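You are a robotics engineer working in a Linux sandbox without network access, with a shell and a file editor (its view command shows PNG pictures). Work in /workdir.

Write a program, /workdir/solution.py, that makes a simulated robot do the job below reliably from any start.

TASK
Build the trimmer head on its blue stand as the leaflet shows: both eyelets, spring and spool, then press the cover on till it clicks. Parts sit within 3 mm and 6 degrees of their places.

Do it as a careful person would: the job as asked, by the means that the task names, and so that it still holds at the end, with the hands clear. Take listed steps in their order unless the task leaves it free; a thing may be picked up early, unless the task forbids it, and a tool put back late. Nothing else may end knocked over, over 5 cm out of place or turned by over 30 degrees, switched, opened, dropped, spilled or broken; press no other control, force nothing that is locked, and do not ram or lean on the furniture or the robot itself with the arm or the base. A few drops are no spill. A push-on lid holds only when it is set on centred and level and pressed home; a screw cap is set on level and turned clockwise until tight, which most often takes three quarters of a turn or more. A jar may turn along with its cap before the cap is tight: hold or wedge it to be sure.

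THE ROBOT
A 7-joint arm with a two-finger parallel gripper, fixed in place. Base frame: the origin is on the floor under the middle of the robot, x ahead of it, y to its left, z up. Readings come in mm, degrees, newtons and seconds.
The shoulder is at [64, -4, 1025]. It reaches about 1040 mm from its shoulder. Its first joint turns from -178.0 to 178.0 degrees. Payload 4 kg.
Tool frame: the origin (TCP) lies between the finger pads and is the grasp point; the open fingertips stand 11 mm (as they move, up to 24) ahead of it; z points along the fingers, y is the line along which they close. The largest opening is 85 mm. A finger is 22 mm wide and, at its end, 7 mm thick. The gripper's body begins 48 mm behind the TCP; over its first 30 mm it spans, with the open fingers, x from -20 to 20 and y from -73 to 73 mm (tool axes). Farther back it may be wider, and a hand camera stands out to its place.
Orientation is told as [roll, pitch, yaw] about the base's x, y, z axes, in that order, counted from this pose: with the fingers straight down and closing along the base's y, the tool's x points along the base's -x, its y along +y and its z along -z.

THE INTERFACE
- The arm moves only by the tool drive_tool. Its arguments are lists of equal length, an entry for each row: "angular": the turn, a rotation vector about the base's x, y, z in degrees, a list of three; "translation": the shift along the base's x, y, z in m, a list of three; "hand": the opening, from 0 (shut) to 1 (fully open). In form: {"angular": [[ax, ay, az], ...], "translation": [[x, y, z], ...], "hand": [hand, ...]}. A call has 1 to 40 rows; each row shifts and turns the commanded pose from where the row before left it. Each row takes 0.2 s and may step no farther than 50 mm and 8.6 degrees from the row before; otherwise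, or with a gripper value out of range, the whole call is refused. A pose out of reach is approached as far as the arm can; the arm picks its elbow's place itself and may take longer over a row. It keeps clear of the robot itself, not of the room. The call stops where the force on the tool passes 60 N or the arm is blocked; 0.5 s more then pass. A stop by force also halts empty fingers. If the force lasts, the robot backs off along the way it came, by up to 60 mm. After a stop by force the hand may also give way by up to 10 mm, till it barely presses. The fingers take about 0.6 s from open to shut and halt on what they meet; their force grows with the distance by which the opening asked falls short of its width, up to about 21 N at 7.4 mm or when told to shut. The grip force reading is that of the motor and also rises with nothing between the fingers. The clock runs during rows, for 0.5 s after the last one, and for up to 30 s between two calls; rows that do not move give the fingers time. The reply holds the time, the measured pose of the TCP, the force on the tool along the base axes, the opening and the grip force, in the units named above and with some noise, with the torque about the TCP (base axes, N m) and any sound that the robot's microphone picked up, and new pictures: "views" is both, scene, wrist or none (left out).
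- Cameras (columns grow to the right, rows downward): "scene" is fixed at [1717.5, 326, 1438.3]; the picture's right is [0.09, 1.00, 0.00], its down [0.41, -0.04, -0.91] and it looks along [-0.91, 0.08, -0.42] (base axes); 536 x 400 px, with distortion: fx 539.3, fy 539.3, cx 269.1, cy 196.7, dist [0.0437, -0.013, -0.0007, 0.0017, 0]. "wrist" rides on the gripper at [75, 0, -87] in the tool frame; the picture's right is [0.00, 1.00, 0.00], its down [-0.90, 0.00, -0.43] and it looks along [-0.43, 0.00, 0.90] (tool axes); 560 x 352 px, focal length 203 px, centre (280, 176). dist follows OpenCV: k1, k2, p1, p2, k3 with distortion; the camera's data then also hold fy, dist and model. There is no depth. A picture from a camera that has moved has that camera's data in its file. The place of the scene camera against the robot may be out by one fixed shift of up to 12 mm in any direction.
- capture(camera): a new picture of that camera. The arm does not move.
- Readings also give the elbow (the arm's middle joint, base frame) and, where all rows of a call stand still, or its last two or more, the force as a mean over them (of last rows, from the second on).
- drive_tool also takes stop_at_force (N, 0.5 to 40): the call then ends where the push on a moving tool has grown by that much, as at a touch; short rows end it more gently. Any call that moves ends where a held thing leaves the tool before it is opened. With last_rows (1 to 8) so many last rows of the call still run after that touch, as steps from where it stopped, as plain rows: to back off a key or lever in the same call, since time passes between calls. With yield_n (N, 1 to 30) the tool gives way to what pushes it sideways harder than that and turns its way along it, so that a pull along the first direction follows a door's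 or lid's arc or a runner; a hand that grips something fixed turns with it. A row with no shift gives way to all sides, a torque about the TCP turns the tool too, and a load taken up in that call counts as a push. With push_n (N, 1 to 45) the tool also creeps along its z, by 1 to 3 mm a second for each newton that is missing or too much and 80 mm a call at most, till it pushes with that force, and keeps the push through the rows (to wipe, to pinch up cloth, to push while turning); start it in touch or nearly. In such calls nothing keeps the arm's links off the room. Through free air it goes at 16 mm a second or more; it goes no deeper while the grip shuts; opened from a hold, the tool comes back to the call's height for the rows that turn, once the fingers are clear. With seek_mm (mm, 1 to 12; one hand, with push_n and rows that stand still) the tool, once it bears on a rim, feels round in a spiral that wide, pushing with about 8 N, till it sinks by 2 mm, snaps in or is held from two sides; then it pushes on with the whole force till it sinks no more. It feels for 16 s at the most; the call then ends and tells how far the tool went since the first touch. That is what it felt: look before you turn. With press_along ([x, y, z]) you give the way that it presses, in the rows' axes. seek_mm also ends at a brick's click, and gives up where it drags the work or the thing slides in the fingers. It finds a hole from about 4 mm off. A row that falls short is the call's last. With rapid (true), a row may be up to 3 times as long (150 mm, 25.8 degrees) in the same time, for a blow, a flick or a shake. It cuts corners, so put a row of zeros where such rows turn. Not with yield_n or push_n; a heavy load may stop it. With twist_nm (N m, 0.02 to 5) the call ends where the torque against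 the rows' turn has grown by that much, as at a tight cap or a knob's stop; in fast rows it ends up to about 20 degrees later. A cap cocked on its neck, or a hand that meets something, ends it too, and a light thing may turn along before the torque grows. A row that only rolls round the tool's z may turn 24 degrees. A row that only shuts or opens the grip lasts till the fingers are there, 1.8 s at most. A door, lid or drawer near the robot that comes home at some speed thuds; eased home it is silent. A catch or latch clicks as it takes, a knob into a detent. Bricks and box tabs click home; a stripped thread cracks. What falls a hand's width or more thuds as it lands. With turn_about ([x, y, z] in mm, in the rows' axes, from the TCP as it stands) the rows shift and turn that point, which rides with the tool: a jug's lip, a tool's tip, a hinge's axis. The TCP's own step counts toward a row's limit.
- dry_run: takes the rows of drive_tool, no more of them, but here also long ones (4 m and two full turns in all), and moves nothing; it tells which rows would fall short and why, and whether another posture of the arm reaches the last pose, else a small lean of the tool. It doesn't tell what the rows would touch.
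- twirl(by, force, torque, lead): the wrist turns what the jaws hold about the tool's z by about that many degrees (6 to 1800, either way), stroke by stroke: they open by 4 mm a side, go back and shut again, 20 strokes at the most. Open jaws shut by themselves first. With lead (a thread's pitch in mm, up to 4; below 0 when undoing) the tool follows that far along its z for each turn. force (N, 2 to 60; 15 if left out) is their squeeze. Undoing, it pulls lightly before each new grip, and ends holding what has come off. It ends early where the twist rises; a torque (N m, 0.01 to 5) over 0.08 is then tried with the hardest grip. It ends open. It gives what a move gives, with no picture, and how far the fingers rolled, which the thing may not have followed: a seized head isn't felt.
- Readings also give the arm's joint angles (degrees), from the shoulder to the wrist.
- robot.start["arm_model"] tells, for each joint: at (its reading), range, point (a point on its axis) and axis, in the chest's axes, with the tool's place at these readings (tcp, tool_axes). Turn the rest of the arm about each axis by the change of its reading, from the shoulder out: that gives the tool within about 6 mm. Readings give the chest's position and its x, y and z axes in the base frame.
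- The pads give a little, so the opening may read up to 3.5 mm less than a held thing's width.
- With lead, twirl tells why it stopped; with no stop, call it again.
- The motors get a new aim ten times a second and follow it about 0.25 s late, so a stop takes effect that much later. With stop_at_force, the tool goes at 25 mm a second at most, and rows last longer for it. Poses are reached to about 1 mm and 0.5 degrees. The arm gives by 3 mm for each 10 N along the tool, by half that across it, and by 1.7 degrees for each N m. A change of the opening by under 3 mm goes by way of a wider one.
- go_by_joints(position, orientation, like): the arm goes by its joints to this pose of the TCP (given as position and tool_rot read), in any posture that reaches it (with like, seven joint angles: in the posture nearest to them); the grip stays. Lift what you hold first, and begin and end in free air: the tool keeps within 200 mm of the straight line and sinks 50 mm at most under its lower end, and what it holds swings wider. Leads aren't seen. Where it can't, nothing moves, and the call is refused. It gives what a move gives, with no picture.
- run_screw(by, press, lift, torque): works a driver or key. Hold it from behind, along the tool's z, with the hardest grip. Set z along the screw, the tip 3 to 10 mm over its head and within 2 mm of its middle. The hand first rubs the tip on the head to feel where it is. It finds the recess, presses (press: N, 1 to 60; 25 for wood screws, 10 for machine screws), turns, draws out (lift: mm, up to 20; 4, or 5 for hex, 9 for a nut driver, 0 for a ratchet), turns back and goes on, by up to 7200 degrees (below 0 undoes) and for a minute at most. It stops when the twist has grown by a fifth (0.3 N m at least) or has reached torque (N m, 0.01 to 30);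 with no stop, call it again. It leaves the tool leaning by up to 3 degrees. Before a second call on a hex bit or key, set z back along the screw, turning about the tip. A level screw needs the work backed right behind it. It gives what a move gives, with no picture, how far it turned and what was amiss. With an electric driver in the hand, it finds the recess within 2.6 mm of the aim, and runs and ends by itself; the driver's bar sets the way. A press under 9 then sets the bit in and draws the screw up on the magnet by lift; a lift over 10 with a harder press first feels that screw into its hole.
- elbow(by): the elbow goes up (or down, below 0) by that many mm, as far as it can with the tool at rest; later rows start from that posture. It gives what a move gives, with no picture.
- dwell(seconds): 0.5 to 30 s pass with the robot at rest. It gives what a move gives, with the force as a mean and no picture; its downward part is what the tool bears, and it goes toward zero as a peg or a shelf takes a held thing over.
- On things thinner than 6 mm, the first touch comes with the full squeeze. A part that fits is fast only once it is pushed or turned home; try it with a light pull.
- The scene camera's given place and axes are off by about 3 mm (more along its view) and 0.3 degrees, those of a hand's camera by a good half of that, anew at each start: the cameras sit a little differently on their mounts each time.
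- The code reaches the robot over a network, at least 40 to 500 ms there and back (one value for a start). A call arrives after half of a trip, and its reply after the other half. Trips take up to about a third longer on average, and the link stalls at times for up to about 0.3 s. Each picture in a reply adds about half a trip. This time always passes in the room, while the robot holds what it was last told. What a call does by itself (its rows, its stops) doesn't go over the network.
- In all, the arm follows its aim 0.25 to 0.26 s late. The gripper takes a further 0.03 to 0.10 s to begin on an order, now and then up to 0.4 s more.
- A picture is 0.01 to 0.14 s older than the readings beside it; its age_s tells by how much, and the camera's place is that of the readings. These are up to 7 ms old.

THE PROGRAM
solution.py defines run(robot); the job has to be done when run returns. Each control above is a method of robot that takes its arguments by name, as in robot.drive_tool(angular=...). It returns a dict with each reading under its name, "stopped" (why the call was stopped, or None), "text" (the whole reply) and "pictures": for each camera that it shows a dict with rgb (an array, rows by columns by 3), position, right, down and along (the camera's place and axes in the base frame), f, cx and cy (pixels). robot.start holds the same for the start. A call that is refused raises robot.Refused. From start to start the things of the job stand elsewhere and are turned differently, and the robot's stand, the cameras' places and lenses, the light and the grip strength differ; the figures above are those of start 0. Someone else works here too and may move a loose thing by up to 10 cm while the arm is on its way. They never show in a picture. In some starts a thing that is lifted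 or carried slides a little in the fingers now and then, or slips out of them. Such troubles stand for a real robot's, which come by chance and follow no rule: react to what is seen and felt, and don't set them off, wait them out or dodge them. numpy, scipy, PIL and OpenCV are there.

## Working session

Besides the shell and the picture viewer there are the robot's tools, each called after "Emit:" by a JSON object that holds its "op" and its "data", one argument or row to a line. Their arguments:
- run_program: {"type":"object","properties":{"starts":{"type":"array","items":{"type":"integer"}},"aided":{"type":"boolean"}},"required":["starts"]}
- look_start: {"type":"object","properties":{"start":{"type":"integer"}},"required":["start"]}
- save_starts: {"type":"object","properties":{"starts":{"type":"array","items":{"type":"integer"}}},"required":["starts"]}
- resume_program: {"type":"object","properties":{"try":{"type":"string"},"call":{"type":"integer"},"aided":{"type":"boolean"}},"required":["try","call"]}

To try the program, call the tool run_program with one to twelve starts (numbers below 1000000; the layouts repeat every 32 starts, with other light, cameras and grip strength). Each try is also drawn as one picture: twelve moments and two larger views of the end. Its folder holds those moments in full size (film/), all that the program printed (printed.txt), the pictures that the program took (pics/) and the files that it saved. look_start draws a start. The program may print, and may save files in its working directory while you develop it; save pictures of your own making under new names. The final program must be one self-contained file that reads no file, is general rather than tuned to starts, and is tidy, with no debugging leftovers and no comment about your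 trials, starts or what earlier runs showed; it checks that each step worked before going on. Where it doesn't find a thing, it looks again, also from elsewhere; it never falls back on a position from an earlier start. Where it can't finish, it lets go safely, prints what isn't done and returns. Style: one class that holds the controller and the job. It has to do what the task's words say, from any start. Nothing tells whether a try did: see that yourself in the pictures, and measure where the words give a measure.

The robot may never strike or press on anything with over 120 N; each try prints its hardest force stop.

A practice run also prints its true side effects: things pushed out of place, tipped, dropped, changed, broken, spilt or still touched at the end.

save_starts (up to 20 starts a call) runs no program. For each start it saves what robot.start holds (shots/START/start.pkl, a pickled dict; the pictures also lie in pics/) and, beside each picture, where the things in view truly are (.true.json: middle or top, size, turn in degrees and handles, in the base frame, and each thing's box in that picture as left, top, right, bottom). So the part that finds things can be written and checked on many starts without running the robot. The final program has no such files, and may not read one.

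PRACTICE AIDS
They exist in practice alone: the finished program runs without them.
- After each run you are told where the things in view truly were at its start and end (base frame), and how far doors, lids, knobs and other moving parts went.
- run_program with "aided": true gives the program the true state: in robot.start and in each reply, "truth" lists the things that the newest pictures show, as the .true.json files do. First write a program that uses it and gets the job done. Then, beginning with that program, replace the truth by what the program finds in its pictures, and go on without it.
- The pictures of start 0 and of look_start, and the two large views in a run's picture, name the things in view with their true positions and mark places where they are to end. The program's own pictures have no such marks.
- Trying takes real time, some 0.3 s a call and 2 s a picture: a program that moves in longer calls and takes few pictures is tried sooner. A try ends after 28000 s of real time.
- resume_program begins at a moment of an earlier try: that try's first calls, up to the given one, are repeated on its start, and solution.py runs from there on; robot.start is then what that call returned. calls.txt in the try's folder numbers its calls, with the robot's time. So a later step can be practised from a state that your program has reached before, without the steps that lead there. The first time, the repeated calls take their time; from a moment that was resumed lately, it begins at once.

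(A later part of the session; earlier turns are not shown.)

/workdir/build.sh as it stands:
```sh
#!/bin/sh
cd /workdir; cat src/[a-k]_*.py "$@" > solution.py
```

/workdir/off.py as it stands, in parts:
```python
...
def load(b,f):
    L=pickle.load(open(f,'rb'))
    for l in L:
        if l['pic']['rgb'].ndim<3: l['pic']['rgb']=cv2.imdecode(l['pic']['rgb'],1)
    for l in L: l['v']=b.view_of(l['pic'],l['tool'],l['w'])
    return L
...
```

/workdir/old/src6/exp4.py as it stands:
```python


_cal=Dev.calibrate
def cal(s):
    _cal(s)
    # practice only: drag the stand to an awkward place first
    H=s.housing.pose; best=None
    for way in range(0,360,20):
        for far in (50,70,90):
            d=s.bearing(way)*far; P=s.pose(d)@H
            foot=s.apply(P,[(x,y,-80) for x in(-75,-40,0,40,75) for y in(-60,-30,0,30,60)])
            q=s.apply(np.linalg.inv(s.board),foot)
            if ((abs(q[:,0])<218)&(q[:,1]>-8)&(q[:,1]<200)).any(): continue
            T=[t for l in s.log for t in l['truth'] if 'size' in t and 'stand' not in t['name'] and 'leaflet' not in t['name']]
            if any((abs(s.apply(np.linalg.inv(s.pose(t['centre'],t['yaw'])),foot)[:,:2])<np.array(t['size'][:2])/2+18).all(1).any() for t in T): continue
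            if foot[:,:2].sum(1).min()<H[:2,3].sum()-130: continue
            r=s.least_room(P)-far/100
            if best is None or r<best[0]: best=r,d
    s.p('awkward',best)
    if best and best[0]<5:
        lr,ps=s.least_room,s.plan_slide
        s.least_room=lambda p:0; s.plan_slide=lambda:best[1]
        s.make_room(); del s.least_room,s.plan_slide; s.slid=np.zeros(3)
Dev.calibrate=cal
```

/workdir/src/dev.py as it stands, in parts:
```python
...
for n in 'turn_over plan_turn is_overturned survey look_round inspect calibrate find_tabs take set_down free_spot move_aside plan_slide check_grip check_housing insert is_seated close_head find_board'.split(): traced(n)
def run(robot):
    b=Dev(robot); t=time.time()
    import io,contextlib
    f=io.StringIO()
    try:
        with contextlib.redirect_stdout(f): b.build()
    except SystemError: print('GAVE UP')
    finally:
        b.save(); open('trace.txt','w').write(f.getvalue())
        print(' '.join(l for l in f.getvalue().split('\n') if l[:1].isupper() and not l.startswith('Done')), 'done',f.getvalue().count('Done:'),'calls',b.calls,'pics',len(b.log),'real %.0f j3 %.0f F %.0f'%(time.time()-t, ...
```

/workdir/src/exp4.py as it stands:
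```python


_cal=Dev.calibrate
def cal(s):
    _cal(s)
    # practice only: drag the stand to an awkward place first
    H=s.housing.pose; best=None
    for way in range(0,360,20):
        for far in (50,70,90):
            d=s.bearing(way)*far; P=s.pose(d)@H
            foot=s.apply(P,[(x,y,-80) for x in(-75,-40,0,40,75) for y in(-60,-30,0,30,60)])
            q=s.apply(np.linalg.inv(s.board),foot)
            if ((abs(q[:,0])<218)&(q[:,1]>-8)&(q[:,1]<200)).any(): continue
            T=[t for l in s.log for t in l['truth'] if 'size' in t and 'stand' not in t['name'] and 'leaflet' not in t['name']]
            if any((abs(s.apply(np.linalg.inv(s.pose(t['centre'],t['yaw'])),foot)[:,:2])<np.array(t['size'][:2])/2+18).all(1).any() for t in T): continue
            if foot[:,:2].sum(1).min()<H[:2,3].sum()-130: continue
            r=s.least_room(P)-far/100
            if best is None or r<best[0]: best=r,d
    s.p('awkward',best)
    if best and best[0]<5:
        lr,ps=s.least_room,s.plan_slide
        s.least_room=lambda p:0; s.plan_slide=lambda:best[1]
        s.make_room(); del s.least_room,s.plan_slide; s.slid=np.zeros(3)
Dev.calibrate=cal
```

```bash
cd /workdir && cat src/f_find.py src/g_plan.py
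```

```text
    # ------------------------------------------------------- finding things

    def hull(self, part, pose):
        """Points that enclose a part."""
        return self.apply(pose, np.concatenate([self.arc(*ring, 16)[0] for ring in part.rings]))

    def large_parts(self, but=None):
        """The large parts that stand at a known place, but for one."""
        parts = (self.housing, self.spool, self.cover, self.spool.overturned, self.cover.overturned)
        return [part for part in parts if part.pose is not None and part is not self.held
                and part.name != (but and but.name)]

    def blobs(self, part, views, centre, half, count):
        """Points level with `centre` and round it that stand out in the part's tint and size."""
        step = max(2, round(part.radius / 10))
        points = centre + self.lattice(half, step)
        tint, seen = self.tint_at(views, part.tint, points)
        side = round(len(points) ** 0.5)
        tint, seen = (np.float32(layer).reshape(side, side) for layer in (tint, seen > 0))
        radii = np.linalg.norm(self.lattice(15, 1), axis=1).reshape(31, 31) * step

        def mean(inner, outer):
            ring = np.float32((radii >= inner) & (radii < outer))
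            ring /= ring.sum()
            return cv2.filter2D(tint, -1, ring) / np.maximum(cv2.filter2D(seen, -1, ring), 0.6)
        around = mean(part.radius + 8, part.radius + 20)
        merit = mean(0, part.radius) - around * (2 if part.tint == "shiny" else 1)
        peak = merit == cv2.dilate(merit, np.uint8(radii < 1.5 * part.radius))
        merit = (merit * peak).ravel()
        return [(points[k], merit[k]) for k in np.argsort(-merit)[:count] if merit[k] > 0.02]

    def find_bench(self, views):
        """Height of the bench, from where the views agree on the red housing."""
        blobs = [blob for drop in range(40, 330, 20)
                 for blob in self.blobs(self.housing, views, self.shoulder - UP * drop, 1000, 1)]
        found = [self.search(self.housing_edges,
                             [self.pose(point, yaw) for yaw in range(0, 180, 15)],
                             self.lattice(12, 3, (-6, 2, 10, 18, 26)), views)
                 for point, _ in sorted(blobs, key=lambda blob: -blob[1])[:3]]
        pose, score = max(found, key=lambda guess: guess[1], default=(None, 0))
        if score < 0.35:
            raise RuntimeError("the housing is not in sight")
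        return self.fit(self.housing_edges, pose, views, [5, 5, 9, 0, 0, 6])[2, 3] - RIM_HEIGHT

    def find_board(self, views):
        """The leaflet's pose: a board that is white within and not around. None if not seen."""
        white = 0.7 * np.percentile([view.tints["pale"] for view in views], 98.5)
        for view in views:
            view.tints["white"] = cv2.morphologyEx(np.float32(view.tints["pale"] > white),
                                                   cv2.MORPH_CLOSE, np.ones((25, 25)))
        spots = np.array(list(product((-1.1, -0.93, -0.3, 0.3, 0.93, 1.1),
                                      (-0.1, 0.06, 0.35, 0.65, 0.95, 1.06))))
        within = (abs(spots[:, 0]) < 1) & (abs(spots[:, 1] - 0.5) < 0.5)
        spots = spots[:, [0, 1, 1]] * [BOARD_HALF, BOARD_LEAN, BOARD_HEIGHT]

        def best(yaw, feet):
            points = spots @ self.turned(UP * -yaw) + feet[:, None]
            tint, seen = self.tint_at(views, "white", points)
            merits = (np.where(within, 2 * tint - 1, -tint) * seen).sum(1)
            return merits.max(), yaw, feet[merits.argmax()]
        feet = self.shoulder * [1, 1, 0] + self.lattice(900, 24, [self.bench])
        rough = [best(yaw, feet[(feet - self.shoulder) @ self.bearing(yaw + 90) > 250])
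                 for yaw in range(0, 360, 8)]
        fine = [best(yaw + turn, foot + self.lattice(30, 5)) for turn in range(-6, 7, 2)
                for _, yaw, foot in sorted(rough, key=lambda guess: -guess[0])[:3]]
        poses = [self.pose(foot, yaw) for _, yaw, foot in sorted(fine, key=lambda g: -g[0])[:8]]
        pose, _ = self.search(self.board_edges, poses, self.lattice(20, 2), views)
        pose = self.fit(self.board_edges, pose, views, [9, 9, 9, 0, 0, 3], (8, 5, 3, 2))
        return pose if self.support(self.board_edges, pose, views) > 0.5 else None

    def masked(self, views, large_parts=True):
        """The views without the leaflet and, if so asked, without the large parts."""
        bodies = [self.hull(part, part.pose) for part in self.large_parts() if large_parts]
        if self.board is not None:
            bodies.append(self.apply(self.board, [
                (side * BOARD_HALF, y, z) for side in (1, -1)
                for y, z in ((0, 0), (BOARD_DEPTH, 0), (BOARD_LEAN, BOARD_HEIGHT))]))
        for body in bodies:
            views = [self.without(view, body) for view in views]
        return views

    def resting(self, part, point):
        """About the pose that a part has where it stands at a point or has fallen there."""
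        top = self.bench + part.height + 2
        if part is self.housing:
            top = self.bench + RIM_HEIGHT
        elif not part.small and self.housing.pose is not None \
                and self.apart(point, self.housing.pose[:3, 3]) < 50:
            top = self.bench + RIM_HEIGHT + part.seats[0][2, 3] + 13
        return self.pose(np.append(point[:2], top))

    @staticmethod
    def rises(part, most):
        """The heights to try round a guess; a part that stands flat has but one."""
        return range(-most, most + 1, 4) if part.freedom[2] > 2 else [0]

    def guesses(self, part, views, centre, half):
        """Poses round `centre` at which the views may show the part, the likeliest first."""
        views = self.masked(views, large_parts=part.small)
        level = np.append(centre[:2], self.resting(part, self.shoulder)[2, 3] - part.height / 3)
        stray = 27 if part is self.spool.overturned else 15
        shifts = self.lattice(6, 1.5) if part.small else self.lattice(stray, 3, self.rises(part, 8))
        found = []
        for point, merit in self.blobs(part, views, level, half, 3 if part is self.housing else 16):
            poses = [self.resting(part, point) @ stance for stance in part.stances[:part.usual]]
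            pose, score = self.search(part.edges, poses, shifts, views)
            if part.small:
                found.append((pose, score + merit / 2 - self.apart(point, centre) / 1500))
            elif score + merit / 4 > 0.4:
                found.append((pose, score + merit / 4))
        return [pose for pose, _ in sorted(found, key=lambda guess: -guess[1])
                if self.apart(pose[:3, 3], self.shoulder) < FARTHEST]

    def middle(self):
        """The middle of the large parts."""
        return np.mean([part.pose[:3, 3] for part in self.large_parts()], 0)

    def survey(self):
        """Looks over the bench from high up, wider each time, and places the large things."""
        self.surveys += 1
        self.straighten()
        fan = np.arange(-15.0, 86, 25) if self.surveys == 1 \
            else np.arange(-50.0, 100, 25) + 9 * (self.surveys % 3)
        if self.azimuth(self.tool[:3, 3]) > fan.mean():
            fan = fan[::-1]
        self.far_views, self.near_views = [], []
        self.eyelet.ruled_out, self.spring.ruled_out = [], []
        for azimuth in fan:
            goal = self.leaning(self.shoulder + self.bearing(azimuth) * 480 + UP * 100,
                                azimuth - 180, 25)
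            if self.bench is None:
                self.drive(self.overhead(self.aim, goal[2, 3]))
                self.drive(self.station(goal))
            else:
                self.travel(goal)
            self.far_views.append(self.snap())
        if self.bench is None:
            self.bench = self.find_bench(self.far_views)
        if self.board is None:
            self.board = self.find_board(self.far_views)
        for part in (self.cover, self.spool, self.housing):
            self.place(part, self.far_views, self.shoulder, 1000)
        if self.housing.pose is None:
            raise RuntimeError("the housing is not in sight")

    def place(self, part, views, centre, half):
        """Takes the best guess as a large part's pose, unless the views bear out the known one."""
        if part.mounted or part is self.housing and self.is_on_housing(self.cover):
            return
        guesses = self.guesses(part, views, centre, half)
        if guesses and (part.pose is None or self.support(part.edges, part.pose, views) < 0.5):
            self.keep(part, guesses[0], [])

    def look_round(self, centre, outs, asides, height):
        """Pictures from a grid of places over a point, outward from the shoulder and sideways."""
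        azimuth, views = self.azimuth(centre), []
        for row, aside in enumerate(asides):
            for out in outs[::-1 if row % 2 else 1]:
                spot = np.append(centre[:2], self.bench) \
                    + self.bearing(azimuth) * out + self.bearing(azimuth + 90) * aside
                way = self.azimuth(spot)
                spot -= self.bearing(way) * max(0, self.apart(spot, self.shoulder) - 840)
                views += self.look(spot, spot + UP * height, way - 180, 12)
        return views

    def locate(self, part, guess, views, half):
        """The part's pose in close views, up to `half` from a guess. None if it is not there."""
        upright = self.pose(guess[:3, 3], self.heading(guess[:3, 0]))
        shifts = self.lattice(half, 1 if part.small else 2, self.rises(part, 16))
        return self.recognise(part, [upright @ stance for stance in part.stances], shifts,
                              self.sight(part, views, guess))

    def inspect(self, part, guess):
        """Looks closely where the part is thought to be, and keeps its pose if it is there."""
        centre = guess[:3, 3]
        out = self.bearing(self.azimuth(centre))
        above = centre + UP * (135 + part.rings[0][1] + 25 * (part.handled and not part.small))
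        views = self.look(centre, above + out * (0 if part.small else 25))
        if views and not part.small:
            views += self.look(centre, above + self.tool[:3, 0] * 75)
        pose = self.locate(part, guess, views, 9 if part.small else 16) if views else None
        if pose is not None:
            self.keep(part, pose, views)
        return pose is not None

    def sight(self, part, views, pose=None):
        """The views without the large things that stand higher than this part."""
        top = (part.pose if pose is None else pose)[2, 3]
        for other in self.large_parts(but=part):
            if other.pose[2, 3] > top + 9:
                views = [self.without(view, self.hull(other, other.pose)) for view in views]
        return views

    def keep(self, part, pose, views):
        """Notes a pose. The housing's slots, which look alike, are told apart by their side."""
        if part is self.housing:
            pose = pose @ self.pose(yaw=0 if pose[:3, 0] @ self.slot_side > 0 else 180)
            self.slot_side = pose[:3, 0]
            if self.spool.mounted:
                self.spool.pose = pose @ self.spool.seats[0]
        part.pose, part.views = pose, views

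    def inspect_guesses(self, part, views, centre, half, count):
        fresh = [pose for pose in self.guesses(part, views, centre, half)
                 if all(self.apart(pose[:3, 3], place) > 12 for place in part.ruled_out)]
        for pose in fresh[:count]:
            if part.small:
                part.ruled_out.append(pose[:3, 3])
            if self.inspect(part, pose):
                return True
        return False

    def find(self, part):
        """Looks for a part where it last was, then round there, then over the whole bench."""
        if part.pose is not None:
            if self.inspect(part, part.pose):
                return
            last, part.ruled_out, self.near_views = part.pose[:3, 3], [], []
            views = self.look_round(last, (-60, 60), (-50, 50), 230 + part.height)
            if views and self.inspect_guesses(part, views, last, 200, 4):
                return
        if part.small:
            part.pose, offset = None, 40 * (self.surveys % 3 - 1)
            self.near_views = self.near_views or self.look_round(
                self.middle(), np.array([-190, -65, 65, 190]) + offset,
                (130 + offset, offset - 130), 240)
            if self.inspect_guesses(part, self.near_views, self.middle(), 450, 9):
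                return
        elif self.inspect_guesses(part, self.far_views, self.shoulder, 1000, 3):
            return
        raise RuntimeError(f"the {part.name} is not in sight")

    def is_overturned(self, part):
        """Whether the pictures show a large part overturned rather than upright."""
        def merit(form, pose, views):
            if pose is None:
                return 0
            return self.support(form.edges, pose, self.sight(form, views, pose))
        lying = part.overturned
        lying.pose = None
        seen = part.pose is not None and self.inspect(part, part.pose)
        if seen and merit(part, part.pose, part.views) > 0.72:
            return False
        if seen and self.inspect(lying, self.resting(lying, part.pose[:3, 3])) \
                or self.inspect_guesses(lying, self.far_views, self.middle(), 450, 3):
            upright = self.locate(part, self.resting(part, lying.pose[:3, 3]), lying.views, 16)
            if merit(lying, lying.pose, lying.views) > max(0.52, merit(part, upright, lying.views)):
                part.pose = None
                return True
        lying.pose = None
        return False

    def calibrate(self):
        """Refines the camera's mount and the bench's height from views of the housing."""
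        housing = self.housing
        self.find(housing)
        centre, views = housing.pose[:3, 3], list(housing.views)
        for turn, lean, back in ((135, 0, 35), (135, 24, 75), (45, 0, 35),
                                 (-45, 0, 35), (-135, 0, 35), (-135, 24, 75)):
            yaw = self.azimuth(centre) - 180 + turn
            views += self.look(centre, centre + UP * 140 - self.bearing(yaw) * back, yaw, lean)
        shifts = self.lattice(14, 2, self.rises(housing, 8))
        seen = [(self.recognise(housing, [housing.pose], shifts, [view]), view) for view in views]
        seen = [(pose, view) for pose, view in seen if pose is not None]
        if len(seen) >= 6:
            poses, views = zip(*seen)
            pose = self.fit(housing.edges, housing.pose, views, [5, 5, 9, 0, 0, 3],
                            (6, 3, 2, 1.5), poses)
            if min(self.support(housing.edges, pose, [view]) for view in views) > 0.55:
                housing.pose, housing.freedom[2], self.bench = pose, 0, pose[2, 3] - RIM_HEIGHT
                return
        self.camera_fix = np.zeros(6)
        raise RuntimeError("the views of the housing do not agree")

    def tab_turn(self, pose, views):
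        """How far the cover's tabs are turned from the y of its pose, and how plain they are."""
        total, count = np.zeros(720), np.zeros(720)
        for view, drop in product(views, (25, 27, 29)):
            points = self.arc(TAB_RADIUS, -drop, 720, 89.75, 449.75)[0]
            way = self.apply(np.linalg.inv(pose), self.camera_of(view)[:3, 3]) - points
            facing = (way[:, :2] * points[:, :2]).sum(1) / TAB_RADIUS > 0.3 * way[:, 2]
            yellow, seen = self.tint_at([view], "yellow", self.apply(pose, points))
            total, count = total + yellow * seen * facing, count + seen * facing
        total, count = total.reshape(2, 360).sum(0), count.reshape(2, 360).sum(0)
        angles = np.arange(360) / 2
        off = abs(self.wrapped(angles[:, None] - angles, 180))

        def mean(window):
            return window @ total / np.maximum(window @ count, 30)
        merits = mean(off <= TAB_HALF) - mean((off > TAB_HALF) & (off < 2 * TAB_HALF))
        return self.wrapped(angles[merits.argmax()], 180), merits.max()

    def find_tabs(self):
        """Turns the cover's pose so that its tabs lie on its y, from views under its edge."""
        cover = self.cover
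        centre = cover.pose[:3, 3]

        def look_from(angle):
            side = self.bearing(angle)
            return self.sight(cover, self.look(self.apply(cover.pose, -UP * 27) + side * TAB_RADIUS,
                                               centre + side * 150 + UP * 115))
        near = self.azimuth(centre) + 180
        views = [view for angle in (-60, 0, 60) for view in look_from(near + angle)]
        turn, _ = self.tab_turn(cover.pose, views)
        views += look_from(near + self.wrapped(self.heading(cover.pose[:3, 1]) + turn - near, 180))
        pose = self.fit(cover.edges, cover.pose, cover.views + views, cover.freedom)
        turn, merit = self.tab_turn(pose, views)
        if merit < 0.25:
            raise RuntimeError("the cover's tabs are not in sight")
        cover.pose = pose @ self.pose(yaw=turn)

    # ---------------------------------------------------- room for the hand

    @staticmethod
    def tip_reach(width):
        """How far the fingertips stand ahead of the TCP at this opening."""
        return -32.0 + np.sqrt(57.1 ** 2 - (min(width, FULL_OPENING) / 2 - 4.9) ** 2)

    @classmethod
    def finger_hulls(cls, width):
        """Convex pieces of both fingers and the palm, as corner points in the tool frame."""
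        tip, face = cls.tip_reach(width), width / 2
        pad = [(11, face, tip), (11, face + 7.5, tip), (11, face, tip - 38),
               (11, face + 14, tip - 38)]
        knuckle = [(14, face, tip - 36), (14, face + 15, tip - 36), (14, face + 33, tip - 48),
                   (14, face, tip - 60)]
        link = [(14, face + 33, tip - 48), (20, face + 2, tip - 44), (14, 65 + face / 8, -66),
                (20, 5, -66)]
        palm = [(20, 0, -47), (20, 30, -47), (37, 0, -68), (37, 30, -68)]
        return [np.array([(x * front, y * side, z) for x, y, z in piece for front in (1, -1)])
                for piece in (pad, knuckle, link, palm) for side in (1, -1)]

    def hand_points(self, width):
        """Points all over the fingers, the palm, the camera and the wrist."""
        if width not in self.hand_shapes:
            camera = np.array(list(product((55, 95), (-50, 50), (-120, -75))))
            wrist = [np.concatenate([self.arc(45, z, 6)[0] for z in ends])
                     for ends in ((-80, -200), (-200, -360))]
            shares = np.linspace(0, 1, 6)[:, None, None, None]
            points = [(hull[:, None] * shares + hull * (1 - shares)).reshape(-1, 3)
                      for hull in self.finger_hulls(width) + [camera] + wrist]
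            self.hand_shapes[width] = np.unique(np.concatenate(points).round(1), axis=0)
        return self.hand_shapes[width]

    def clearance(self, points, ignore=None):
        """Least distance of these points from the leaflet and the large parts."""
        gaps, z = [100.0], points[:, 2]
        for part in self.large_parts(but=ignore):
            radius, above = self.apart(points, part.pose[:3, 3]), z - part.pose[2, 3]
            rings = part.rings
            if part is self.housing:
                gaps.append(np.maximum(abs(radius - SLOT_RADIUS) - 2, above).min())
                rings = [(SHAFT_RADIUS, SHAFT_TOP), (RIM_OUTER, -HOUSING_DEPTH)]
            doubt = 0 if part is self.housing or part.views else 5
            gaps += [np.maximum(radius - size, above - top).min() - doubt for size, top in rings]
        if self.board is not None:
            x, y, z = self.apply(np.linalg.inv(self.board), points).T
            before = (z * BOARD_LEAN - y * BOARD_HEIGHT) / np.hypot(BOARD_LEAN, BOARD_HEIGHT)
            for half, behind in ((BOARD_HALF, -before - 8), (PROP_HALF, y - BOARD_DEPTH)):
                gaps.append(np.max([abs(x) - half, before, behind, z - BOARD_HEIGHT], 0).min())
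        return min(gaps)

    def room(self, tool):
        """Clearance of the hand and its load, also from low things on the bench."""
        points = self.hand_points(round(self.width))
        if self.held:
            points = np.concatenate([points, self.hull(self.held, self.in_hand)])
        points = self.apply(tool, points)
        return min(self.clearance(points), points[:, 2].min() - self.bench - CLUTTER_HEIGHT)

    def forearm(self, tool, spare=0):
        """Direction of the forearm in the tool frame, elbow up. None if out of reach."""
        wrist = self.apply(tool, -UP * HAND_LENGTH) - self.shoulder
        span = np.linalg.norm(wrist)
        if not 280 < span < WRIST_REACH - spare:
            return None
        slope = np.arcsin(wrist[2] / span) \
            - np.arccos((FOREARM ** 2 + span ** 2 - UPPER_ARM ** 2) / (2 * FOREARM * span))
        way = self.bearing(self.heading(wrist)) * np.cos(slope) + UP * np.sin(slope)
        return way @ tool[:3, :3]

    def reachable(self, tool, spare=0):
        """Whether the arm can hold the tool so, with that many mm and degrees to spare."""
        forearm = self.forearm(tool, spare)
        return forearm is not None and 12 + spare < self.tilt(forearm) < 111 - spare \
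            and abs(self.heading(forearm)) < 155 - spare

    def overhead(self, station, height):
        """The station raised to a height, and drawn in as far as the arm's reach demands."""
        station = np.r_[station[:2], max(station[2], height), station[3:]]
        for _ in range(40):
            forearm = self.forearm(self.tool_at(station))
            if forearm is not None and self.tilt(forearm) < 112:
                break
            station[:3] -= self.bearing(self.azimuth(station[:3])) * 6
        return station

    def travel(self, goal):
        """Goes up, across and down to a tool pose, and feels its way where it comes low."""
        self.sync_aim()
        end = self.station(goal)
        wanted = min(22, self.room(self.tool) - 2, self.room(goal) - 2)
        level = min(max(self.aim[2], end[2]), self.bench + 230)
        best = None, -np.inf
        for height in level + np.array([0, 20, 45, 75, 110, 150, 200]):
            route = [self.aim, self.overhead(self.aim, height), self.overhead(end, height),
                     self.overhead(end, min(height, self.bench + 135)), end]
            room = min(self.room(pose) for leg in zip(route, route[1:])
                       for pose in self.between(*leg, 10))
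            if room > best[1] + 1:
                best = route, room
            if room >= wanted:
                break
        for station in best[0][1:]:
            guard = {"stop_at_force": 8} if best[1] < 5 or station is end else {}
            if abs(station - self.aim).max() > 0.01 and not self.drive(station, **guard):
                raise RuntimeError("the arm was stopped on its way")

    def look(self, target, eye, yaw=None, lean=0):
        """A picture of `target` from as near to `eye` as the hand can go; a list of one or none."""
        liking = 200 if yaw is None else 15
        yaw = self.aim[3] if yaw is None else yaw
        options = []
        inward = -self.bearing(self.azimuth(eye))
        for (rise, draw), turn, slant in product(
                ((0, 0), (20, 0), (45, 0), (80, 0), (130, 0), (0, 40), (0, 80), (40, 80), (0, 130)),
                range(-160, 200, 20), (0, 12, 24, 36)):
            tool = self.leaning(eye + UP * rise + inward * draw, yaw + turn, slant)
            x, y, z = (target - tool[:3, 3]) @ tool[:3, :3]
            tool[:3, 3] -= tool[:3, :3] @ CAMERA_IN_TOOL
            back, aside = np.degrees([np.arctan2(-x, z), np.arctan2(y, np.hypot(x, z))])
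            if -12 < back < 30 and abs(aside) < 42:
                options.append((((back - 10) / 14) ** 2 + (aside / 28) ** 2 + (rise + draw) / 15
                                + abs(slant - lean) / 20 + abs(turn) / liking, tool))
        for _, tool in sorted(options, key=lambda option: option[0]):
            if self.reachable(tool) and self.room(tool) > 12:
                self.travel(tool)
                return [self.snap()]
        return []
```

```bash
cd /workdir && python - <<'E'
s=open('src/dev.py').read()
i=s.index('def run(robot):')
open('/tmp/devx.py','w').write(s+open('src/exp4.py').read())
E
./build.sh /tmp/devx.py && python -c "import ast;ast.parse(open('solution.py').read())" && echo ok
```

```text
ok
```

Emit:
{"op": "run_program", "data": {
  "starts": [289,292,296,301],
  "aided": true
}}

```text
start 289: the program ran to its end; ended at 447 s after 262 calls; force stops 0; side effects: none; picture: runs/034_start289/film.png
truly, at the start (base frame, mm): trimmer head stand middle [371.0, 366.0, 846.0], turned 34.0 degrees; line eyelet middle [530.0, 99.0, 809.0], turned -83.0 degrees; line eyelet middle [622.0, 70.0, 813.0], turned 40.0 degrees; feed spring middle [424.0, 214.0, 811.0], turned 103.0 degrees; line spool middle [530.0, 225.0, 835.0], turned -35.0 degrees; head cover middle [735.0, 158.0, 822.0], turned 107.0 degrees; blue head parts tray middle [605.0, 202.0, 810.0], turned -45.0 degrees; filing kit lid middle [657.0, 441.0, 826.0], turned to -0.0 degrees (shut 0.0, open 120.0)
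truly, at the end (base frame, mm): trimmer head stand middle [371.0, 366.0, 846.0], turned 34.0 degrees; line eyelet middle [414.0, 395.0, 873.0], turned 34.0 degrees; line eyelet middle [327.0, 336.0, 873.0], turned -146.0 degrees; line spool middle [370.0, 365.0, 881.0], turned -17.0 degrees; head cover middle [371.0, 366.0, 885.0], turned -147.0 degrees; trimmer head leaflet middle [126.0, 687.0, 933.0], turned -37.0 degrees; file handle middle [643.0, 486.0, 814.0], turned -48.0 degrees; filing kit lid middle [657.0, 441.0, 826.0], turned to -0.0 degrees (shut 0.0, open 120.0); filing kit pack middle [658.0, 441.0, 808.0], turned -48.0 degrees; round file middle [694.0, 465.0, 812.0], turned 133.0 degrees; round file middle [700.0, 470.0, 812.0], turned 132.0 degrees; flat file middle [710.0, 471.0, 817.0], turned -48.0 degrees; depth gauge middle [697.0, 393.0, 805.0], turned -45.0 degrees; blue head parts tray middle [605.0, 201.0, 810.0], turned -45.0 degrees; tuning screwdriver middle [319.0, 786.0, 803.0], turned -50.0 degrees; roller guide middle [719.0, 411.0, 808.0], turned -48.0 degrees
truly, parts that move: filing kit lid turns from 0 (shut) to 120 (open) degrees: -0 at the start, -0 to -0 on the way, -0 at the end; left guide roller turns from -36000 (shut) to 36000 (open) degrees: -36000 at the start, -36000 to -36000 on the way, -36000 at the end; right guide roller turns from -36000 (shut) to 36000 (open) degrees: -36000 at the start, -36000 to -36000 on the way, -36000 at the end
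 done 5 calls 262 pics 53 real 746 j3 37 F 3

start 292: the program ran to its end; ended at 739 s after 390 calls; force stops 0; side effects: none; picture: runs/034_start292/film.png
truly, at the start (base frame, mm): trimmer head stand middle [479.0, 294.0, 846.0], turned 63.0 degrees; line eyelet middle [636.0, 270.0, 809.0], turned 89.0 degrees; line eyelet middle [650.0, 54.0, 813.0], turned -18.0 degrees; feed spring middle [543.0, 202.0, 811.0], turned 65.0 degrees; line spool middle [693.0, 168.0, 835.0], turned 82.0 degrees; head cover middle [835.0, -12.0, 821.0], turned 93.0 degrees; trimmer head leaflet middle [248.0, 566.0, 933.0], turned -37.0 degrees; filing kit lid middle [763.0, 335.0, 826.0], turned to -0.0 degrees (shut 0.0, open 120.0); file handle middle [749.0, 380.0, 814.0], turned -48.0 degrees; filing kit pack middle [764.0, 335.0, 808.0], turned -48.0 degrees; blue head parts tray middle [711.0, 95.0, 810.0], turned -45.0 degrees; round file middle [800.0, 359.0, 812.0], turned 133.0 degrees; round file middle [806.0, 364.0, 812.0], turned 132.0 degrees
truly, at the end (base frame, mm): trimmer head stand middle [479.0, 294.0, 846.0], turned 63.0 degrees; line eyelet middle [456.0, 248.0, 873.0], turned 63.0 degrees; line eyelet middle [502.0, 341.0, 873.0], turned -117.0 degrees; line spool middle [479.0, 294.0, 881.0], turned 100.0 degrees; head cover middle [479.0, 294.0, 885.0], turned 62.0 degrees; blue head parts tray middle [711.0, 96.0, 810.0], turned -45.0 degrees; filing kit lid middle [763.0, 335.0, 826.0], turned to -0.0 degrees (shut 0.0, open 120.0); file handle middle [749.0, 380.0, 814.0], turned -48.0 degrees; filing kit pack middle [764.0, 335.0, 808.0], turned -48.0 degrees; depth gauge middle [803.0, 287.0, 805.0], turned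 -45.0 degrees; round file middle [800.0, 359.0, 812.0], turned 133.0 degrees; left guide roller middle [816.0, 315.0, 809.0], turned to -36000.0 degrees (shut -36000.0, open 36000.0); round file middle [806.0, 364.0, 812.0], turned 132.0 degrees; flat file middle [816.0, 365.0, 817.0], turned -48.0 degrees; roller guide middle [825.0, 305.0, 808.0], turned -48.0 degrees; right guide roller middle [834.0, 294.0, 809.0], turned to -36000.0 degrees (shut -36000.0, open 36000.0)
truly, parts that move: filing kit lid turns from 0 (shut) to 120 (open) degrees: -0 at the start, -0 to -0 on the way, -0 at the end; left guide roller turns from -36000 (shut) to 36000 (open) degrees: -36000 at the start, -36000 to -36000 on the way, -36000 at the end; right guide roller turns from -36000 (shut) to 36000 (open) degrees: -36000 at the start, -36000 to -36000 on the way, -36000 at the end
Setback: the eyelet is no longer where it was. Setback: the cover slipped out of the fingers. done 5 calls 389 pics 90 real 1078 j3 52 F 4

start 296: the program ran to its end; ended at 890 s after 459 calls; force stops 0; side effects: none; picture: runs/034_start296/film.png
truly, at the start (base frame, mm): trimmer head stand middle [440.0, 422.0, 846.0], turned 135.0 degrees; line eyelet middle [646.0, 199.0, 813.0], turned 118.0 degrees; line eyelet middle [342.0, 378.0, 809.0], turned -115.0 degrees; feed spring middle [615.0, 73.0, 815.0], turned -23.0 degrees; line spool middle [578.0, 228.0, 835.0], turned -39.0 degrees; head cover middle [749.0, -10.0, 818.0], turned -52.0 degrees; trimmer head leaflet middle [170.0, 612.0, 933.0], turned -48.0 degrees
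truly, at the end (base frame, mm): trimmer head stand middle [440.0, 422.0, 846.0], turned 135.0 degrees; line eyelet middle [477.0, 385.0, 873.0], turned 135.0 degrees; line eyelet middle [403.0, 458.0, 873.0], turned -45.0 degrees; line spool middle [440.0, 422.0, 881.0], turned -26.0 degrees; head cover middle [440.0, 422.0, 885.0], turned -44.0 degrees; file handle middle [678.0, 450.0, 814.0], turned -48.0 degrees; trimmer head leaflet middle [170.0, 612.0, 933.0], turned -48.0 degrees; filing kit lid middle [693.0, 406.0, 826.0], turned to -0.0 degrees (shut 0.0, open 120.0); filing kit pack middle [693.0, 406.0, 808.0], turned -48.0 degrees; tuning screwdriver middle [355.0, 750.0, 803.0], turned -50.0 degrees; round file middle [729.0, 430.0, 812.0], turned 133.0 degrees; round file middle [735.0, 435.0, 812.0], turned 132.0 degrees; flat file middle [745.0, 436.0, 817.0], turned -48.0 degrees; left guide roller middle [745.0, 386.0, 809.0], turned to -36000.0 degrees (shut -36000.0, open 36000.0); depth gauge middle [732.0, 357.0, 805.0], turned -45.0 degrees; roller guide middle [754.0, 375.0, 808.0], turned -48.0 degrees
truly, parts that move: filing kit lid turns from 0 (shut) to 120 (open) degrees: -0 at the start, -0 to -0 on the way, -0 at the end; left guide roller turns from -36000 (shut) to 36000 (open) degrees: -36000 at the start, -36000 to -36000 on the way, -36000 at the end; right guide roller turns from -36000 (shut) to 36000 (open) degrees: -36000 at the start, -36000 to -36000 on the way, -36000 at the end
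Setback: the spring is not in sight. Setback: the cover's tabs are not in sight. done 5 calls 457 pics 89 real 1226 j3 53 F 5

start 301: the program ran to its end; ended at 610 s after 370 calls; force stops 0; side effects: none; picture: runs/034_start301/film.png
truly, at the start (base frame, mm): trimmer head stand middle [490.0, 281.0, 846.0], turned -43.0 degrees; line eyelet middle [701.0, 177.0, 809.0], turned 2.0 degrees; line eyelet middle [574.0, 77.0, 813.0], turned -142.0 degrees; feed spring middle [416.0, 225.0, 811.0], turned 53.0 degrees; line spool middle [631.0, 114.0, 835.0], turned -48.0 degrees; head cover middle [802.0, -35.0, 822.0], turned 68.0 degrees; blue head parts tray middle [668.0, 37.0, 810.0], turned -48.0 degrees
truly, at the end (base frame, mm): trimmer head stand middle [483.0, 355.0, 846.0], turned -43.0 degrees; line eyelet middle [444.0, 390.0, 873.0], turned -43.0 degrees; line eyelet middle [521.0, 319.0, 873.0], turned 137.0 degrees; line spool middle [483.0, 355.0, 881.0], turned -17.0 degrees; head cover middle [483.0, 355.0, 885.0], turned 137.0 degrees; file handle middle [714.0, 344.0, 814.0], turned -48.0 degrees; filing kit lid middle [728.0, 299.0, 826.0], turned to -0.0 degrees (shut 0.0, open 120.0); filing kit pack middle [728.0, 300.0, 808.0], turned -48.0 degrees; round file middle [765.0, 324.0, 812.0], turned 133.0 degrees; round file middle [770.0, 329.0, 812.0], turned 132.0 degrees; flat file middle [780.0, 330.0, 817.0], turned -48.0 degrees; left guide roller middle [780.0, 280.0, 809.0], turned to -36000.0 degrees (shut -36000.0, open 36000.0); depth gauge middle [767.0, 251.0, 805.0], turned -45.0 degrees; roller guide middle [790.0, 269.0, 808.0], turned -48.0 degrees; right guide roller middle [799.0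, 259.0, 809.0], turned to -36000.0 degrees (shut -36000.0, open 36000.0); blue head parts tray middle [668.0, 37.0, 810.0], turned -48.0 degrees
truly, parts that move: filing kit lid turns from 0 (shut) to 120 (open) degrees: -0 at the start, -0 to -0 on the way, -0 at the end; left guide roller turns from -36000 (shut) to 36000 (open) degrees: -36000 at the start, -36000 to -36000 on the way, -36000 at the end; right guide roller turns from -36000 (shut) to 36000 (open) degrees: -36000 at the start, -36000 to -36000 on the way, -36000 at the end
 done 5 calls 369 pics 71 real 963 j3 53 F 20
```

```bash
cd /workdir && grep -H -E "awkward|slide" runs/034_start*/trace.txt; grep -n -B14 -A6 "Setback" runs/034_start296/trace.txt | cut -c1-170
```

```text
runs/034_start289/trace.txt: #12 c41 awkward (np.float64(57.48181197876858), array([-45. ,  77.9,   0. ]))
runs/034_start292/trace.txt: #12 c40 awkward (np.float64(41.54623518377166), array([-12.2,  68.9,   0. ]))
runs/034_start296/trace.txt: #12 c41 awkward (np.float64(43.67158592728342), array([ 38.3, -32.1,   0. ]))
runs/034_start301/trace.txt: #12 c42 awkward (np.float64(-3.7755830455283217), array([-35. ,  60.6,   0. ]))
runs/034_start301/trace.txt: #20 c85 slide [29.1 10.6  0. ] room -1 -> 16
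44- #30 c205 seated eyelet True 0.75 [404.3 457.  882.8] y-44.9 t1.2 ERR [ 1.1 -1.   0.8] yaw 0.1 tilt0
45- #30 c205 seated eyelet True 0.71 [477.2 384.  883.4] y-44.9 t1.0 ERR [ 0.3 -1.1  1.4] yaw 0.1 tilt0
46- #30 c205 seated eyelet True 0.75 [404.3 457.  882.8] y-44.9 t1.2 ERR [ 1.1 -1.   0.8] yaw 0.1 tilt0
47-Done: eyelets.
48- #30 c205 seated spring False 0.09 
49-  #31 c208 inspect spring sup 0.14 [614.3  67.8 824.4] y0.0 t0.0 ERR [-61.7  19.8  -1.6] yaw 22.0 tilt0
50-  #32 c212 inspect spring sup 0.00 [436.8 391.9 824.4] y0.0 t0.0 ERR [-239.2  343.9   -1.6] yaw 22.0 tilt0
51-  #33 c216 inspect spring sup 0.01 [660.6 186.  824.4] y0.0 t0.0 ERR [-15.4 138.   -1.6] yaw 22.0 tilt0
52-  #34 c220 inspect spring sup 0.28 [717.1 -41.4 824.4] y0.0 t0.0 ERR [ 41.1 -89.4  -1.6] yaw 22.0 tilt0
53-  #35 c223 inspect spring sup 0.14 [261.5 -62.6 824.4] y0.0 t0.0 ERR [-414.5 -110.6   -1.6] yaw 22.0 tilt0
54-  #36 c226 inspect spring sup 0.26 [823.9 200.7 824.4] y0.0 t0.0 ERR [147.9 152.7  -1.6] yaw 22.0 tilt0
55-  #37 c229 inspect spring sup 0.27 [798.9 238.  824.4] y0.0 t0.0 ERR [122.9 190.   -1.6] yaw 22.0 tilt0
56-  #38 c232 inspect spring sup 0.25 [920.1 151.7 824.4] y0.0 t0.0 ERR [244.1 103.7  -1.6] yaw 22.0 tilt0
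57-  #39 c237 inspect spring sup 0.01 [335.8 371.9 824.4] y0.0 t0.0 ERR [-340.2  323.9   -1.6] yaw 22.0 tilt0
58:Setback: the spring is not in sight.
59-  #39 c237 survey
60-  #45 c250 survey cover sup 0.89 [749.9  -8.9 834.3] y0.0 t0.0 ERR [ 0.9  1.1 -1.7] yaw 52.0 tilt0
61-  #45 c250 survey spool sup 0.64 [578.9 227.1 863.3] y0.0 t0.0 ERR [ 0.9 -0.9 -2.2] yaw 39.0 tilt0
62-  #45 c250 survey housing sup 0.58 [440.5 420.5 882.4] y-44.7 t0.0 ERR [ 0.5 -1.5  0.4] yaw 0.3 tilt0
63- #45 c250 seated spring False 0.09 
64-  #45 c250 look_round
--
87-   #63 c346 check_grip spool sup 0.67 [439.4 419.  933.8] y15.1 t5.8 ERR [ 1.5 -0.7 -0.6] yaw 40.1 tilt6
88-  #63 c346 hover w 43.3 [ 0.1  1.1 -0.6] [439.4 419.  933.8] y15.1 t5.8 ERR [ 1.5 -0.7 -0.6] yaw 40.1 tilt6
89-  #63 c353 stop [442.5 422.7 931.8] F [-2.1, 0.3, 0.5] w 43.3 stopped in row 6: the force on the tool changed by as much as was asked; the commanded pose now lies on t
90-   #64 c354 check_grip spool sup 0.65 [444.  422.3 932.2] y15.5 t2.2 ERR [ 1.9 -0.3 -0.2] yaw 40.5 tilt2
91-  #64 c354 hover w 43.3 [ 0.7  1.3 -0.5] [444.  422.3 932.2] y15.5 t2.2 ERR [ 1.9 -0.3 -0.2] yaw 40.5 tilt2
92-  #64 c359 stop [439.  421.2 920. ] F [2.8, 2.0, -2.6] w 43.3 stopped in row 8: the force on the tool changed by as much as was asked; the commanded pose now lies on t
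93-  #64 c360 stop [439.3 421.1 910.8] F [2.7, 2.8, 0.1] w 43.3 stopped in row 10: the force on the tool changed by as much as was asked; the commanded pose now lies on t
94- #64 c360 release [440.7 420.6 911.4] y15.0 t0.2 ERR [ 1.8 -1.3 -0.1] yaw 40.0 tilt1 F [2.7, 2.8, 0.1] rel [ 0.  0. 29.]
95-   #66 c371 inspect housing sup 0.85 [440.7 420.4 882.4] y-44.7 t0.0 ERR [ 0.7 -1.6  0.4] yaw 0.3 tilt0
96- #66 c371 seated spool True 0.85 [440.7 420.5 911.1] y-44.7 t0.4 ERR [ 0.5 -1.5 -0.4] yaw -18.7 tilt0
97-Done: spool.
98-   #68 c379 inspect cover sup 0.91 [750.3 -10.7 836.7] y-0.0 t1.0 ERR [ 1.  -0.9  0.7] yaw 52.0 tilt0
99-   #71 c388 tabs -85.5 0.16
100-   #72 c391 tabs -54.0 0.20
101:Setback: the cover's tabs are not in sight.
102-  #72 c391 survey
103-  #78 c404 survey cover sup 0.87 [750.3 -10.7 836.7] y-0.0 t1.0 ERR [ 1.  -0.9  0.7] yaw 52.0 tilt0
104-   #80 c411 inspect cover sup 0.92 [750.2 -10.7 836.6] y-0.0 t0.7 ERR [ 0.9 -0.8  0.6] yaw 52.0 tilt0
105-   #83 c420 tabs -52.5 0.18
106-   #84 c423 tabs -54.0 0.29
107-   #84 c423 take cover slant 0 turn -105 d14 True [749.9 -10.7 836.5] y-54.0 t0.4 ERR [ 0.7 -0.8  0.5] yaw -2.0 tilt0
```

```bash
cd /workdir && cat src/d_vision.py && cat off.py && python - <<'E'
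import pickle,cv2,numpy as np
L=pickle.load(open('runs/034_start296/log.pkl','rb'))
ims=[cv2.imdecode(L[k]['pic']['rgb'],1)[...,::-1] for k in (69,70,71,72,81,82,83,84)]
m=np.vstack([np.hstack(ims[i:i+2]) for i in (0,2,4,6)])
cv2.imwrite('v/a.png',m)
E
```

```text
    # -------------------------------------------------------------- pictures

    def snap(self, with_load=False):
        """A wrist picture of the resting arm; what it holds is masked out unless asked for."""
        self.drive(rest=2, views="wrist")
        view = self.view_of(self.reading["pictures"]["wrist"], self.tool, self.width)
        if self.held and not with_load:
            return self.without(view, self.hull(self.held, self.tool @ self.in_hand))
        return view

    def view_of(self, picture, tool, width):
        axes = np.stack([picture["right"], picture["down"], picture["along"]], 1)
        image = cv2.GaussianBlur(picture["rgb"].astype(np.float32), (0, 0), 0.6)
        view = SimpleNamespace(
            image=image, tints=self.tints_of(image), grain=self.grain_of(image),
            camera=self.pose(picture["position"], axes=Rotation.from_matrix(axes).as_matrix()),
            focal=picture["f"], centre=np.array([picture["cx"], picture["cy"]]) - 0.5,
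            clear=np.zeros(image.shape[:2], np.uint8))
        view.clear[2:300, 2:-2] = 1
        view.tints["edge"] = np.linalg.norm(view.grain, axis=2)
        for corners in self.finger_hulls(width):
            view = self.without(view, self.apply(tool, corners))
        return view

    def without(self, view, corners):
        """The view, with the convex body that has these corners masked out."""
        hull = cv2.convexHull(np.round(self.project(view, corners)).astype(np.int32))
        clear = cv2.fillConvexPoly(view.clear.copy(), hull, 0)
        return SimpleNamespace(**{**vars(view), "clear": cv2.polylines(clear, [hull], True, 0, 2)})

    @staticmethod
    def tints_of(image):
        """How red, orange, yellow, blue, pale and shiny each pixel is, from 0 to 1."""
        red, green, blue = np.moveaxis(image, 2, 0)
        level, pale = image.max(2) + 15, image.min(2) / 255
        tints = {"red": (red - np.maximum(green, blue)) / level * 4 - 0.6,
                 "yellow": (np.minimum(red, green) - blue) / level * 4 - 0.4,
                 "blue": (blue - red) / level * 4 - 0.2,
                 "pale": pale,
                 "shiny": cv2.morphologyEx(pale, cv2.MORPH_GRADIENT, np.ones((3, 3))) * 4 - 0.15}
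        tints["orange"] = np.minimum(tints["red"], tints["yellow"] * 2)
        return {name: np.clip(tint, 0, 1) for name, tint in tints.items()}

    @staticmethod
    def grain_of(image):
        """Direction of the edges at each pixel, as a doubled-angle vector of length 0 to 1."""
        across, down = (cv2.Scharr(image, -1, *order) / 32 for order in ((1, 0), (0, 1)))
        parts = [across ** 2 - down ** 2, 2 * across * down, across ** 2 + down ** 2]
        tensor = cv2.GaussianBlur(np.stack([part.sum(2) for part in parts], 2), (0, 0), 0.6)
        return tensor[..., :2] / (tensor[..., 2:] + 60)

    def camera_of(self, view, fix=None):
        fix = self.camera_fix if fix is None else fix
        return view.camera @ self.pose(fix[:3], axes=self.turned(fix[3:]))

    def project(self, view, points, fix=None):
        camera = self.camera_of(view, fix)
        local = (np.asarray(points, float) - camera[:3, 3]) @ camera[:3, :3]
        return view.centre + view.focal * local[..., :2] / np.maximum(local[..., 2:], 1.0)

    @staticmethod
    def sample(image, pixels, mode=cv2.INTER_LINEAR):
        flat = pixels.reshape(-1, 2).astype(np.float32)
        sheet = np.pad(flat, ((0, 256 - len(flat) % 256), (0, 0))).reshape(-1, 256, 2)
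        values = cv2.remap(image, sheet, None, mode).reshape(-1, *image.shape[2:])
        return values[:len(flat)].reshape(pixels.shape[:-1] + image.shape[2:])

    def in_clear(self, view, pixels):
        return self.sample(view.clear, pixels, cv2.INTER_NEAREST) > 0

    def tint_at(self, views, tint, points):
        """Mean tint of points over the views that show them, and how many do."""
        total, count = 0.0, 0
        for view in views:
            pixels = self.project(view, points)
            seen = self.in_clear(view, pixels)
            total, count = total + seen * self.sample(view.tints[tint], pixels), count + seen
        return total / np.maximum(count, 1), count

    # -------------------------------------------------------- laying models

    def outline(self, model, pose, view):
        """A model's visible edge points, their pixels and the edges' normals there."""
        points, tangents = model(self.apply(np.linalg.inv(pose), self.camera_of(view)[:3, 3]))
        pixels = self.project(view, self.apply(pose, points))
        along = self.project(view, self.apply(pose, points + 0.1 * tangents)) - pixels
        normals = along[:, ::-1] * [-1, 1] / (np.linalg.norm(along, axis=1)[:, None] + 1e-9)
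        return points, pixels, normals

    @staticmethod
    def doubled(normals):
        return np.stack([normals ** 2 @ [1, -1], 2 * normals.prod(1)], 1)

    def search(self, model, poses, shifts, views):
        """Tries each pose at each shift. Gives the best and how well its edges' directions fit."""
        best = None, -1.0
        for pose in poses:
            total, count, most = np.zeros(len(shifts)), 0, 20
            for view in views:
                points, pixels, normals = self.outline(model, pose, view)
                most = max(most, len(points) // 2)
                if self.in_clear(view, pixels).any():
                    pixels = self.project(view, self.apply(pose, points) + shifts[:, None])
                    seen = self.in_clear(view, pixels)
                    total += ((self.sample(view.grain, pixels) * self.doubled(normals)).sum(2)
                              * seen).sum(1)
                    count = count + seen.sum(1)
            scores = total / np.maximum(count, most)
            if scores.max() > best[1]:
                best = self.pose(shifts[scores.argmax()]) @ pose, scores.max()
        return best

    def find_edges(self, view, pixels, normals, reach):
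        """Offset along each normal of the clearest edge nearby, and its contrast."""
        offsets = np.arange(-reach - 1, reach + 1.01, 0.25)
        across = pixels[:, None] + normals[:, None] * offsets[:, None]
        along = normals[:, None, ::-1] * [0.8, -0.8]
        profile = sum(self.sample(view.image, across + k * along, cv2.INTER_CUBIC)
                      for k in (-1, 0, 1)) / 3
        slope = np.linalg.norm(profile[:, 4:] - profile[:, :-4], axis=2)
        before, middle, after = slope[:, :-2], slope[:, 1:-1], slope[:, 2:]
        offsets = offsets[3:-3]
        merit = middle * ((middle >= before) & (middle > after)) \
            * np.exp(-0.5 * (offsets / reach) ** 2)
        best = np.arange(len(pixels)), merit.argmax(1)
        bend = before[best] - 2 * middle[best] + after[best] - 1e-6
        fine = 0.125 * np.clip((before[best] - after[best]) / bend, -1, 1)
        return offsets[best[1]] + fine, middle[best] * (merit[best] > 0)

    def match(self, model, pose, view, reach):
        """Pairs the visible edge points of a model with edges in a picture."""
        points, pixels, normals = self.outline(model, pose, view)
        offsets, contrast = self.find_edges(view, pixels, normals, reach)
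        seen = self.in_clear(view, pixels)
        return SimpleNamespace(view=view, points=points[seen], normals=normals[seen],
                               pixels=(pixels + normals * offsets[:, None])[seen],
                               found=contrast[seen] > 3.0)

    def fit(self, model, pose, views, freedom, reaches=(4, 3, 2, 1.5), apparent=None):
        """Moves a model's edges onto those in the pictures.

        `freedom` is how far the pose may be off along and about its own axes (0: fixed).
        Given the `apparent` pose in each view, it refines the camera's mount too.
        """
        spread = np.r_[freedom, np.array([2, 2, 2, 0.2, 0.2, 0.2]) * bool(apparent)]
        free = np.flatnonzero(spread)
        state = np.concatenate([np.zeros(6), self.camera_fix])

        def moved(state):
            return pose @ self.pose(state[:3], axes=self.turned(state[3:6]))

        def misses(state, matches):
            placed = moved(state)
            return np.concatenate([
                ((self.project(m.view, self.apply(placed, m.points), state[6:]) - m.pixels)
                 * m.normals).sum(1)[m.found] for m in matches])

        for reach in reaches:
            poses, apparent = apparent or [moved(state)] * len(views), None
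            matches = [self.match(model, *pair, reach) for pair in zip(poses, views)]
            for _ in range(4):
                miss = misses(state, matches)
                slopes = np.stack([(misses(state + 1e-3 * np.eye(12)[k], matches) - miss) / 1e-3
                                   for k in free], 1)
                weighted = slopes.T / (1 + (miss / (0.25 * reach)) ** 2)
                prior = 1.0 / spread[free] ** 2
                state[free] -= np.linalg.solve(weighted @ slopes + np.diag(prior),
                                               weighted @ miss + prior * state[free])
            self.camera_fix = state[6:].copy()
        return moved(state)

    def support(self, model, pose, views):
        """How well the edges in the pictures run along a model's, from -1 to 1."""
        scores = []
        for view in views:
            _, pixels, normals = self.outline(model, pose, view)
            along = (self.sample(view.grain, pixels) * self.doubled(normals)).sum(1)
            scores.extend(along[self.in_clear(view, pixels)])
        return sum(scores) / max(len(scores), 30)

    def recognise(self, part, poses, shifts, views):
        """Fits the part from the likeliest of these poses and shifts. None if it is not there."""
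        rough = sorted((self.search(part.edges, [pose], shifts, views) for pose in poses),
                       key=lambda guess: -guess[1])
        fits = [self.fit(part.edges, pose, views, part.freedom) for pose, _ in rough[:3]]
        scores = [self.support(part.edges, pose, views) for pose in fits]
        return fits[np.argmax(scores)] if max(scores) > (0.63 if part.small else 0.48) else None
import pickle,glob,types,numpy as np,cv2,time
src=''.join(open(f).read() for f in sorted(glob.glob('/workdir/src/[a-k]_*.py')))
exec(compile(src,'core','exec'))
np.set_printoptions(precision=2,suppress=True,linewidth=170)
def mk(s=3):
    r=types.SimpleNamespace(start=pickle.load(open(f'/workdir/shots/{s}/start.pkl','rb'))); return TrimmerBuilder(r)
def load(b,f):
    L=pickle.load(open(f,'rb'))
    for l in L:
        if l['pic']['rgb'].ndim<3: l['pic']['rgb']=cv2.imdecode(l['pic']['rgb'],1)
    for l in L: l['v']=b.view_of(l['pic'],l['tool'],l['w'])
    return L
def draw(b,model,pose,view,half=40,out=400,col=(0,255,0)):
    u,v=b.project(view,pose[:3,3]); s=out/(2*half); M=np.array([[s,0,out/2-u*s],[0,s,out/2-v*s]])
    im=cv2.warpAffine(np.clip(view.image[...,::-1],0,255).astype('u1'),M,(out,out),flags=cv2.INTER_CUBIC)
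    _,px,_=b.outline(model,pose,view)
    for p in px[b.in_clear(view,px)]@M[:,:2].T+M[:,2]: cv2.circle(im,tuple(np.round(p).astype(int).tolist()),1,col,-1)
    return im
```

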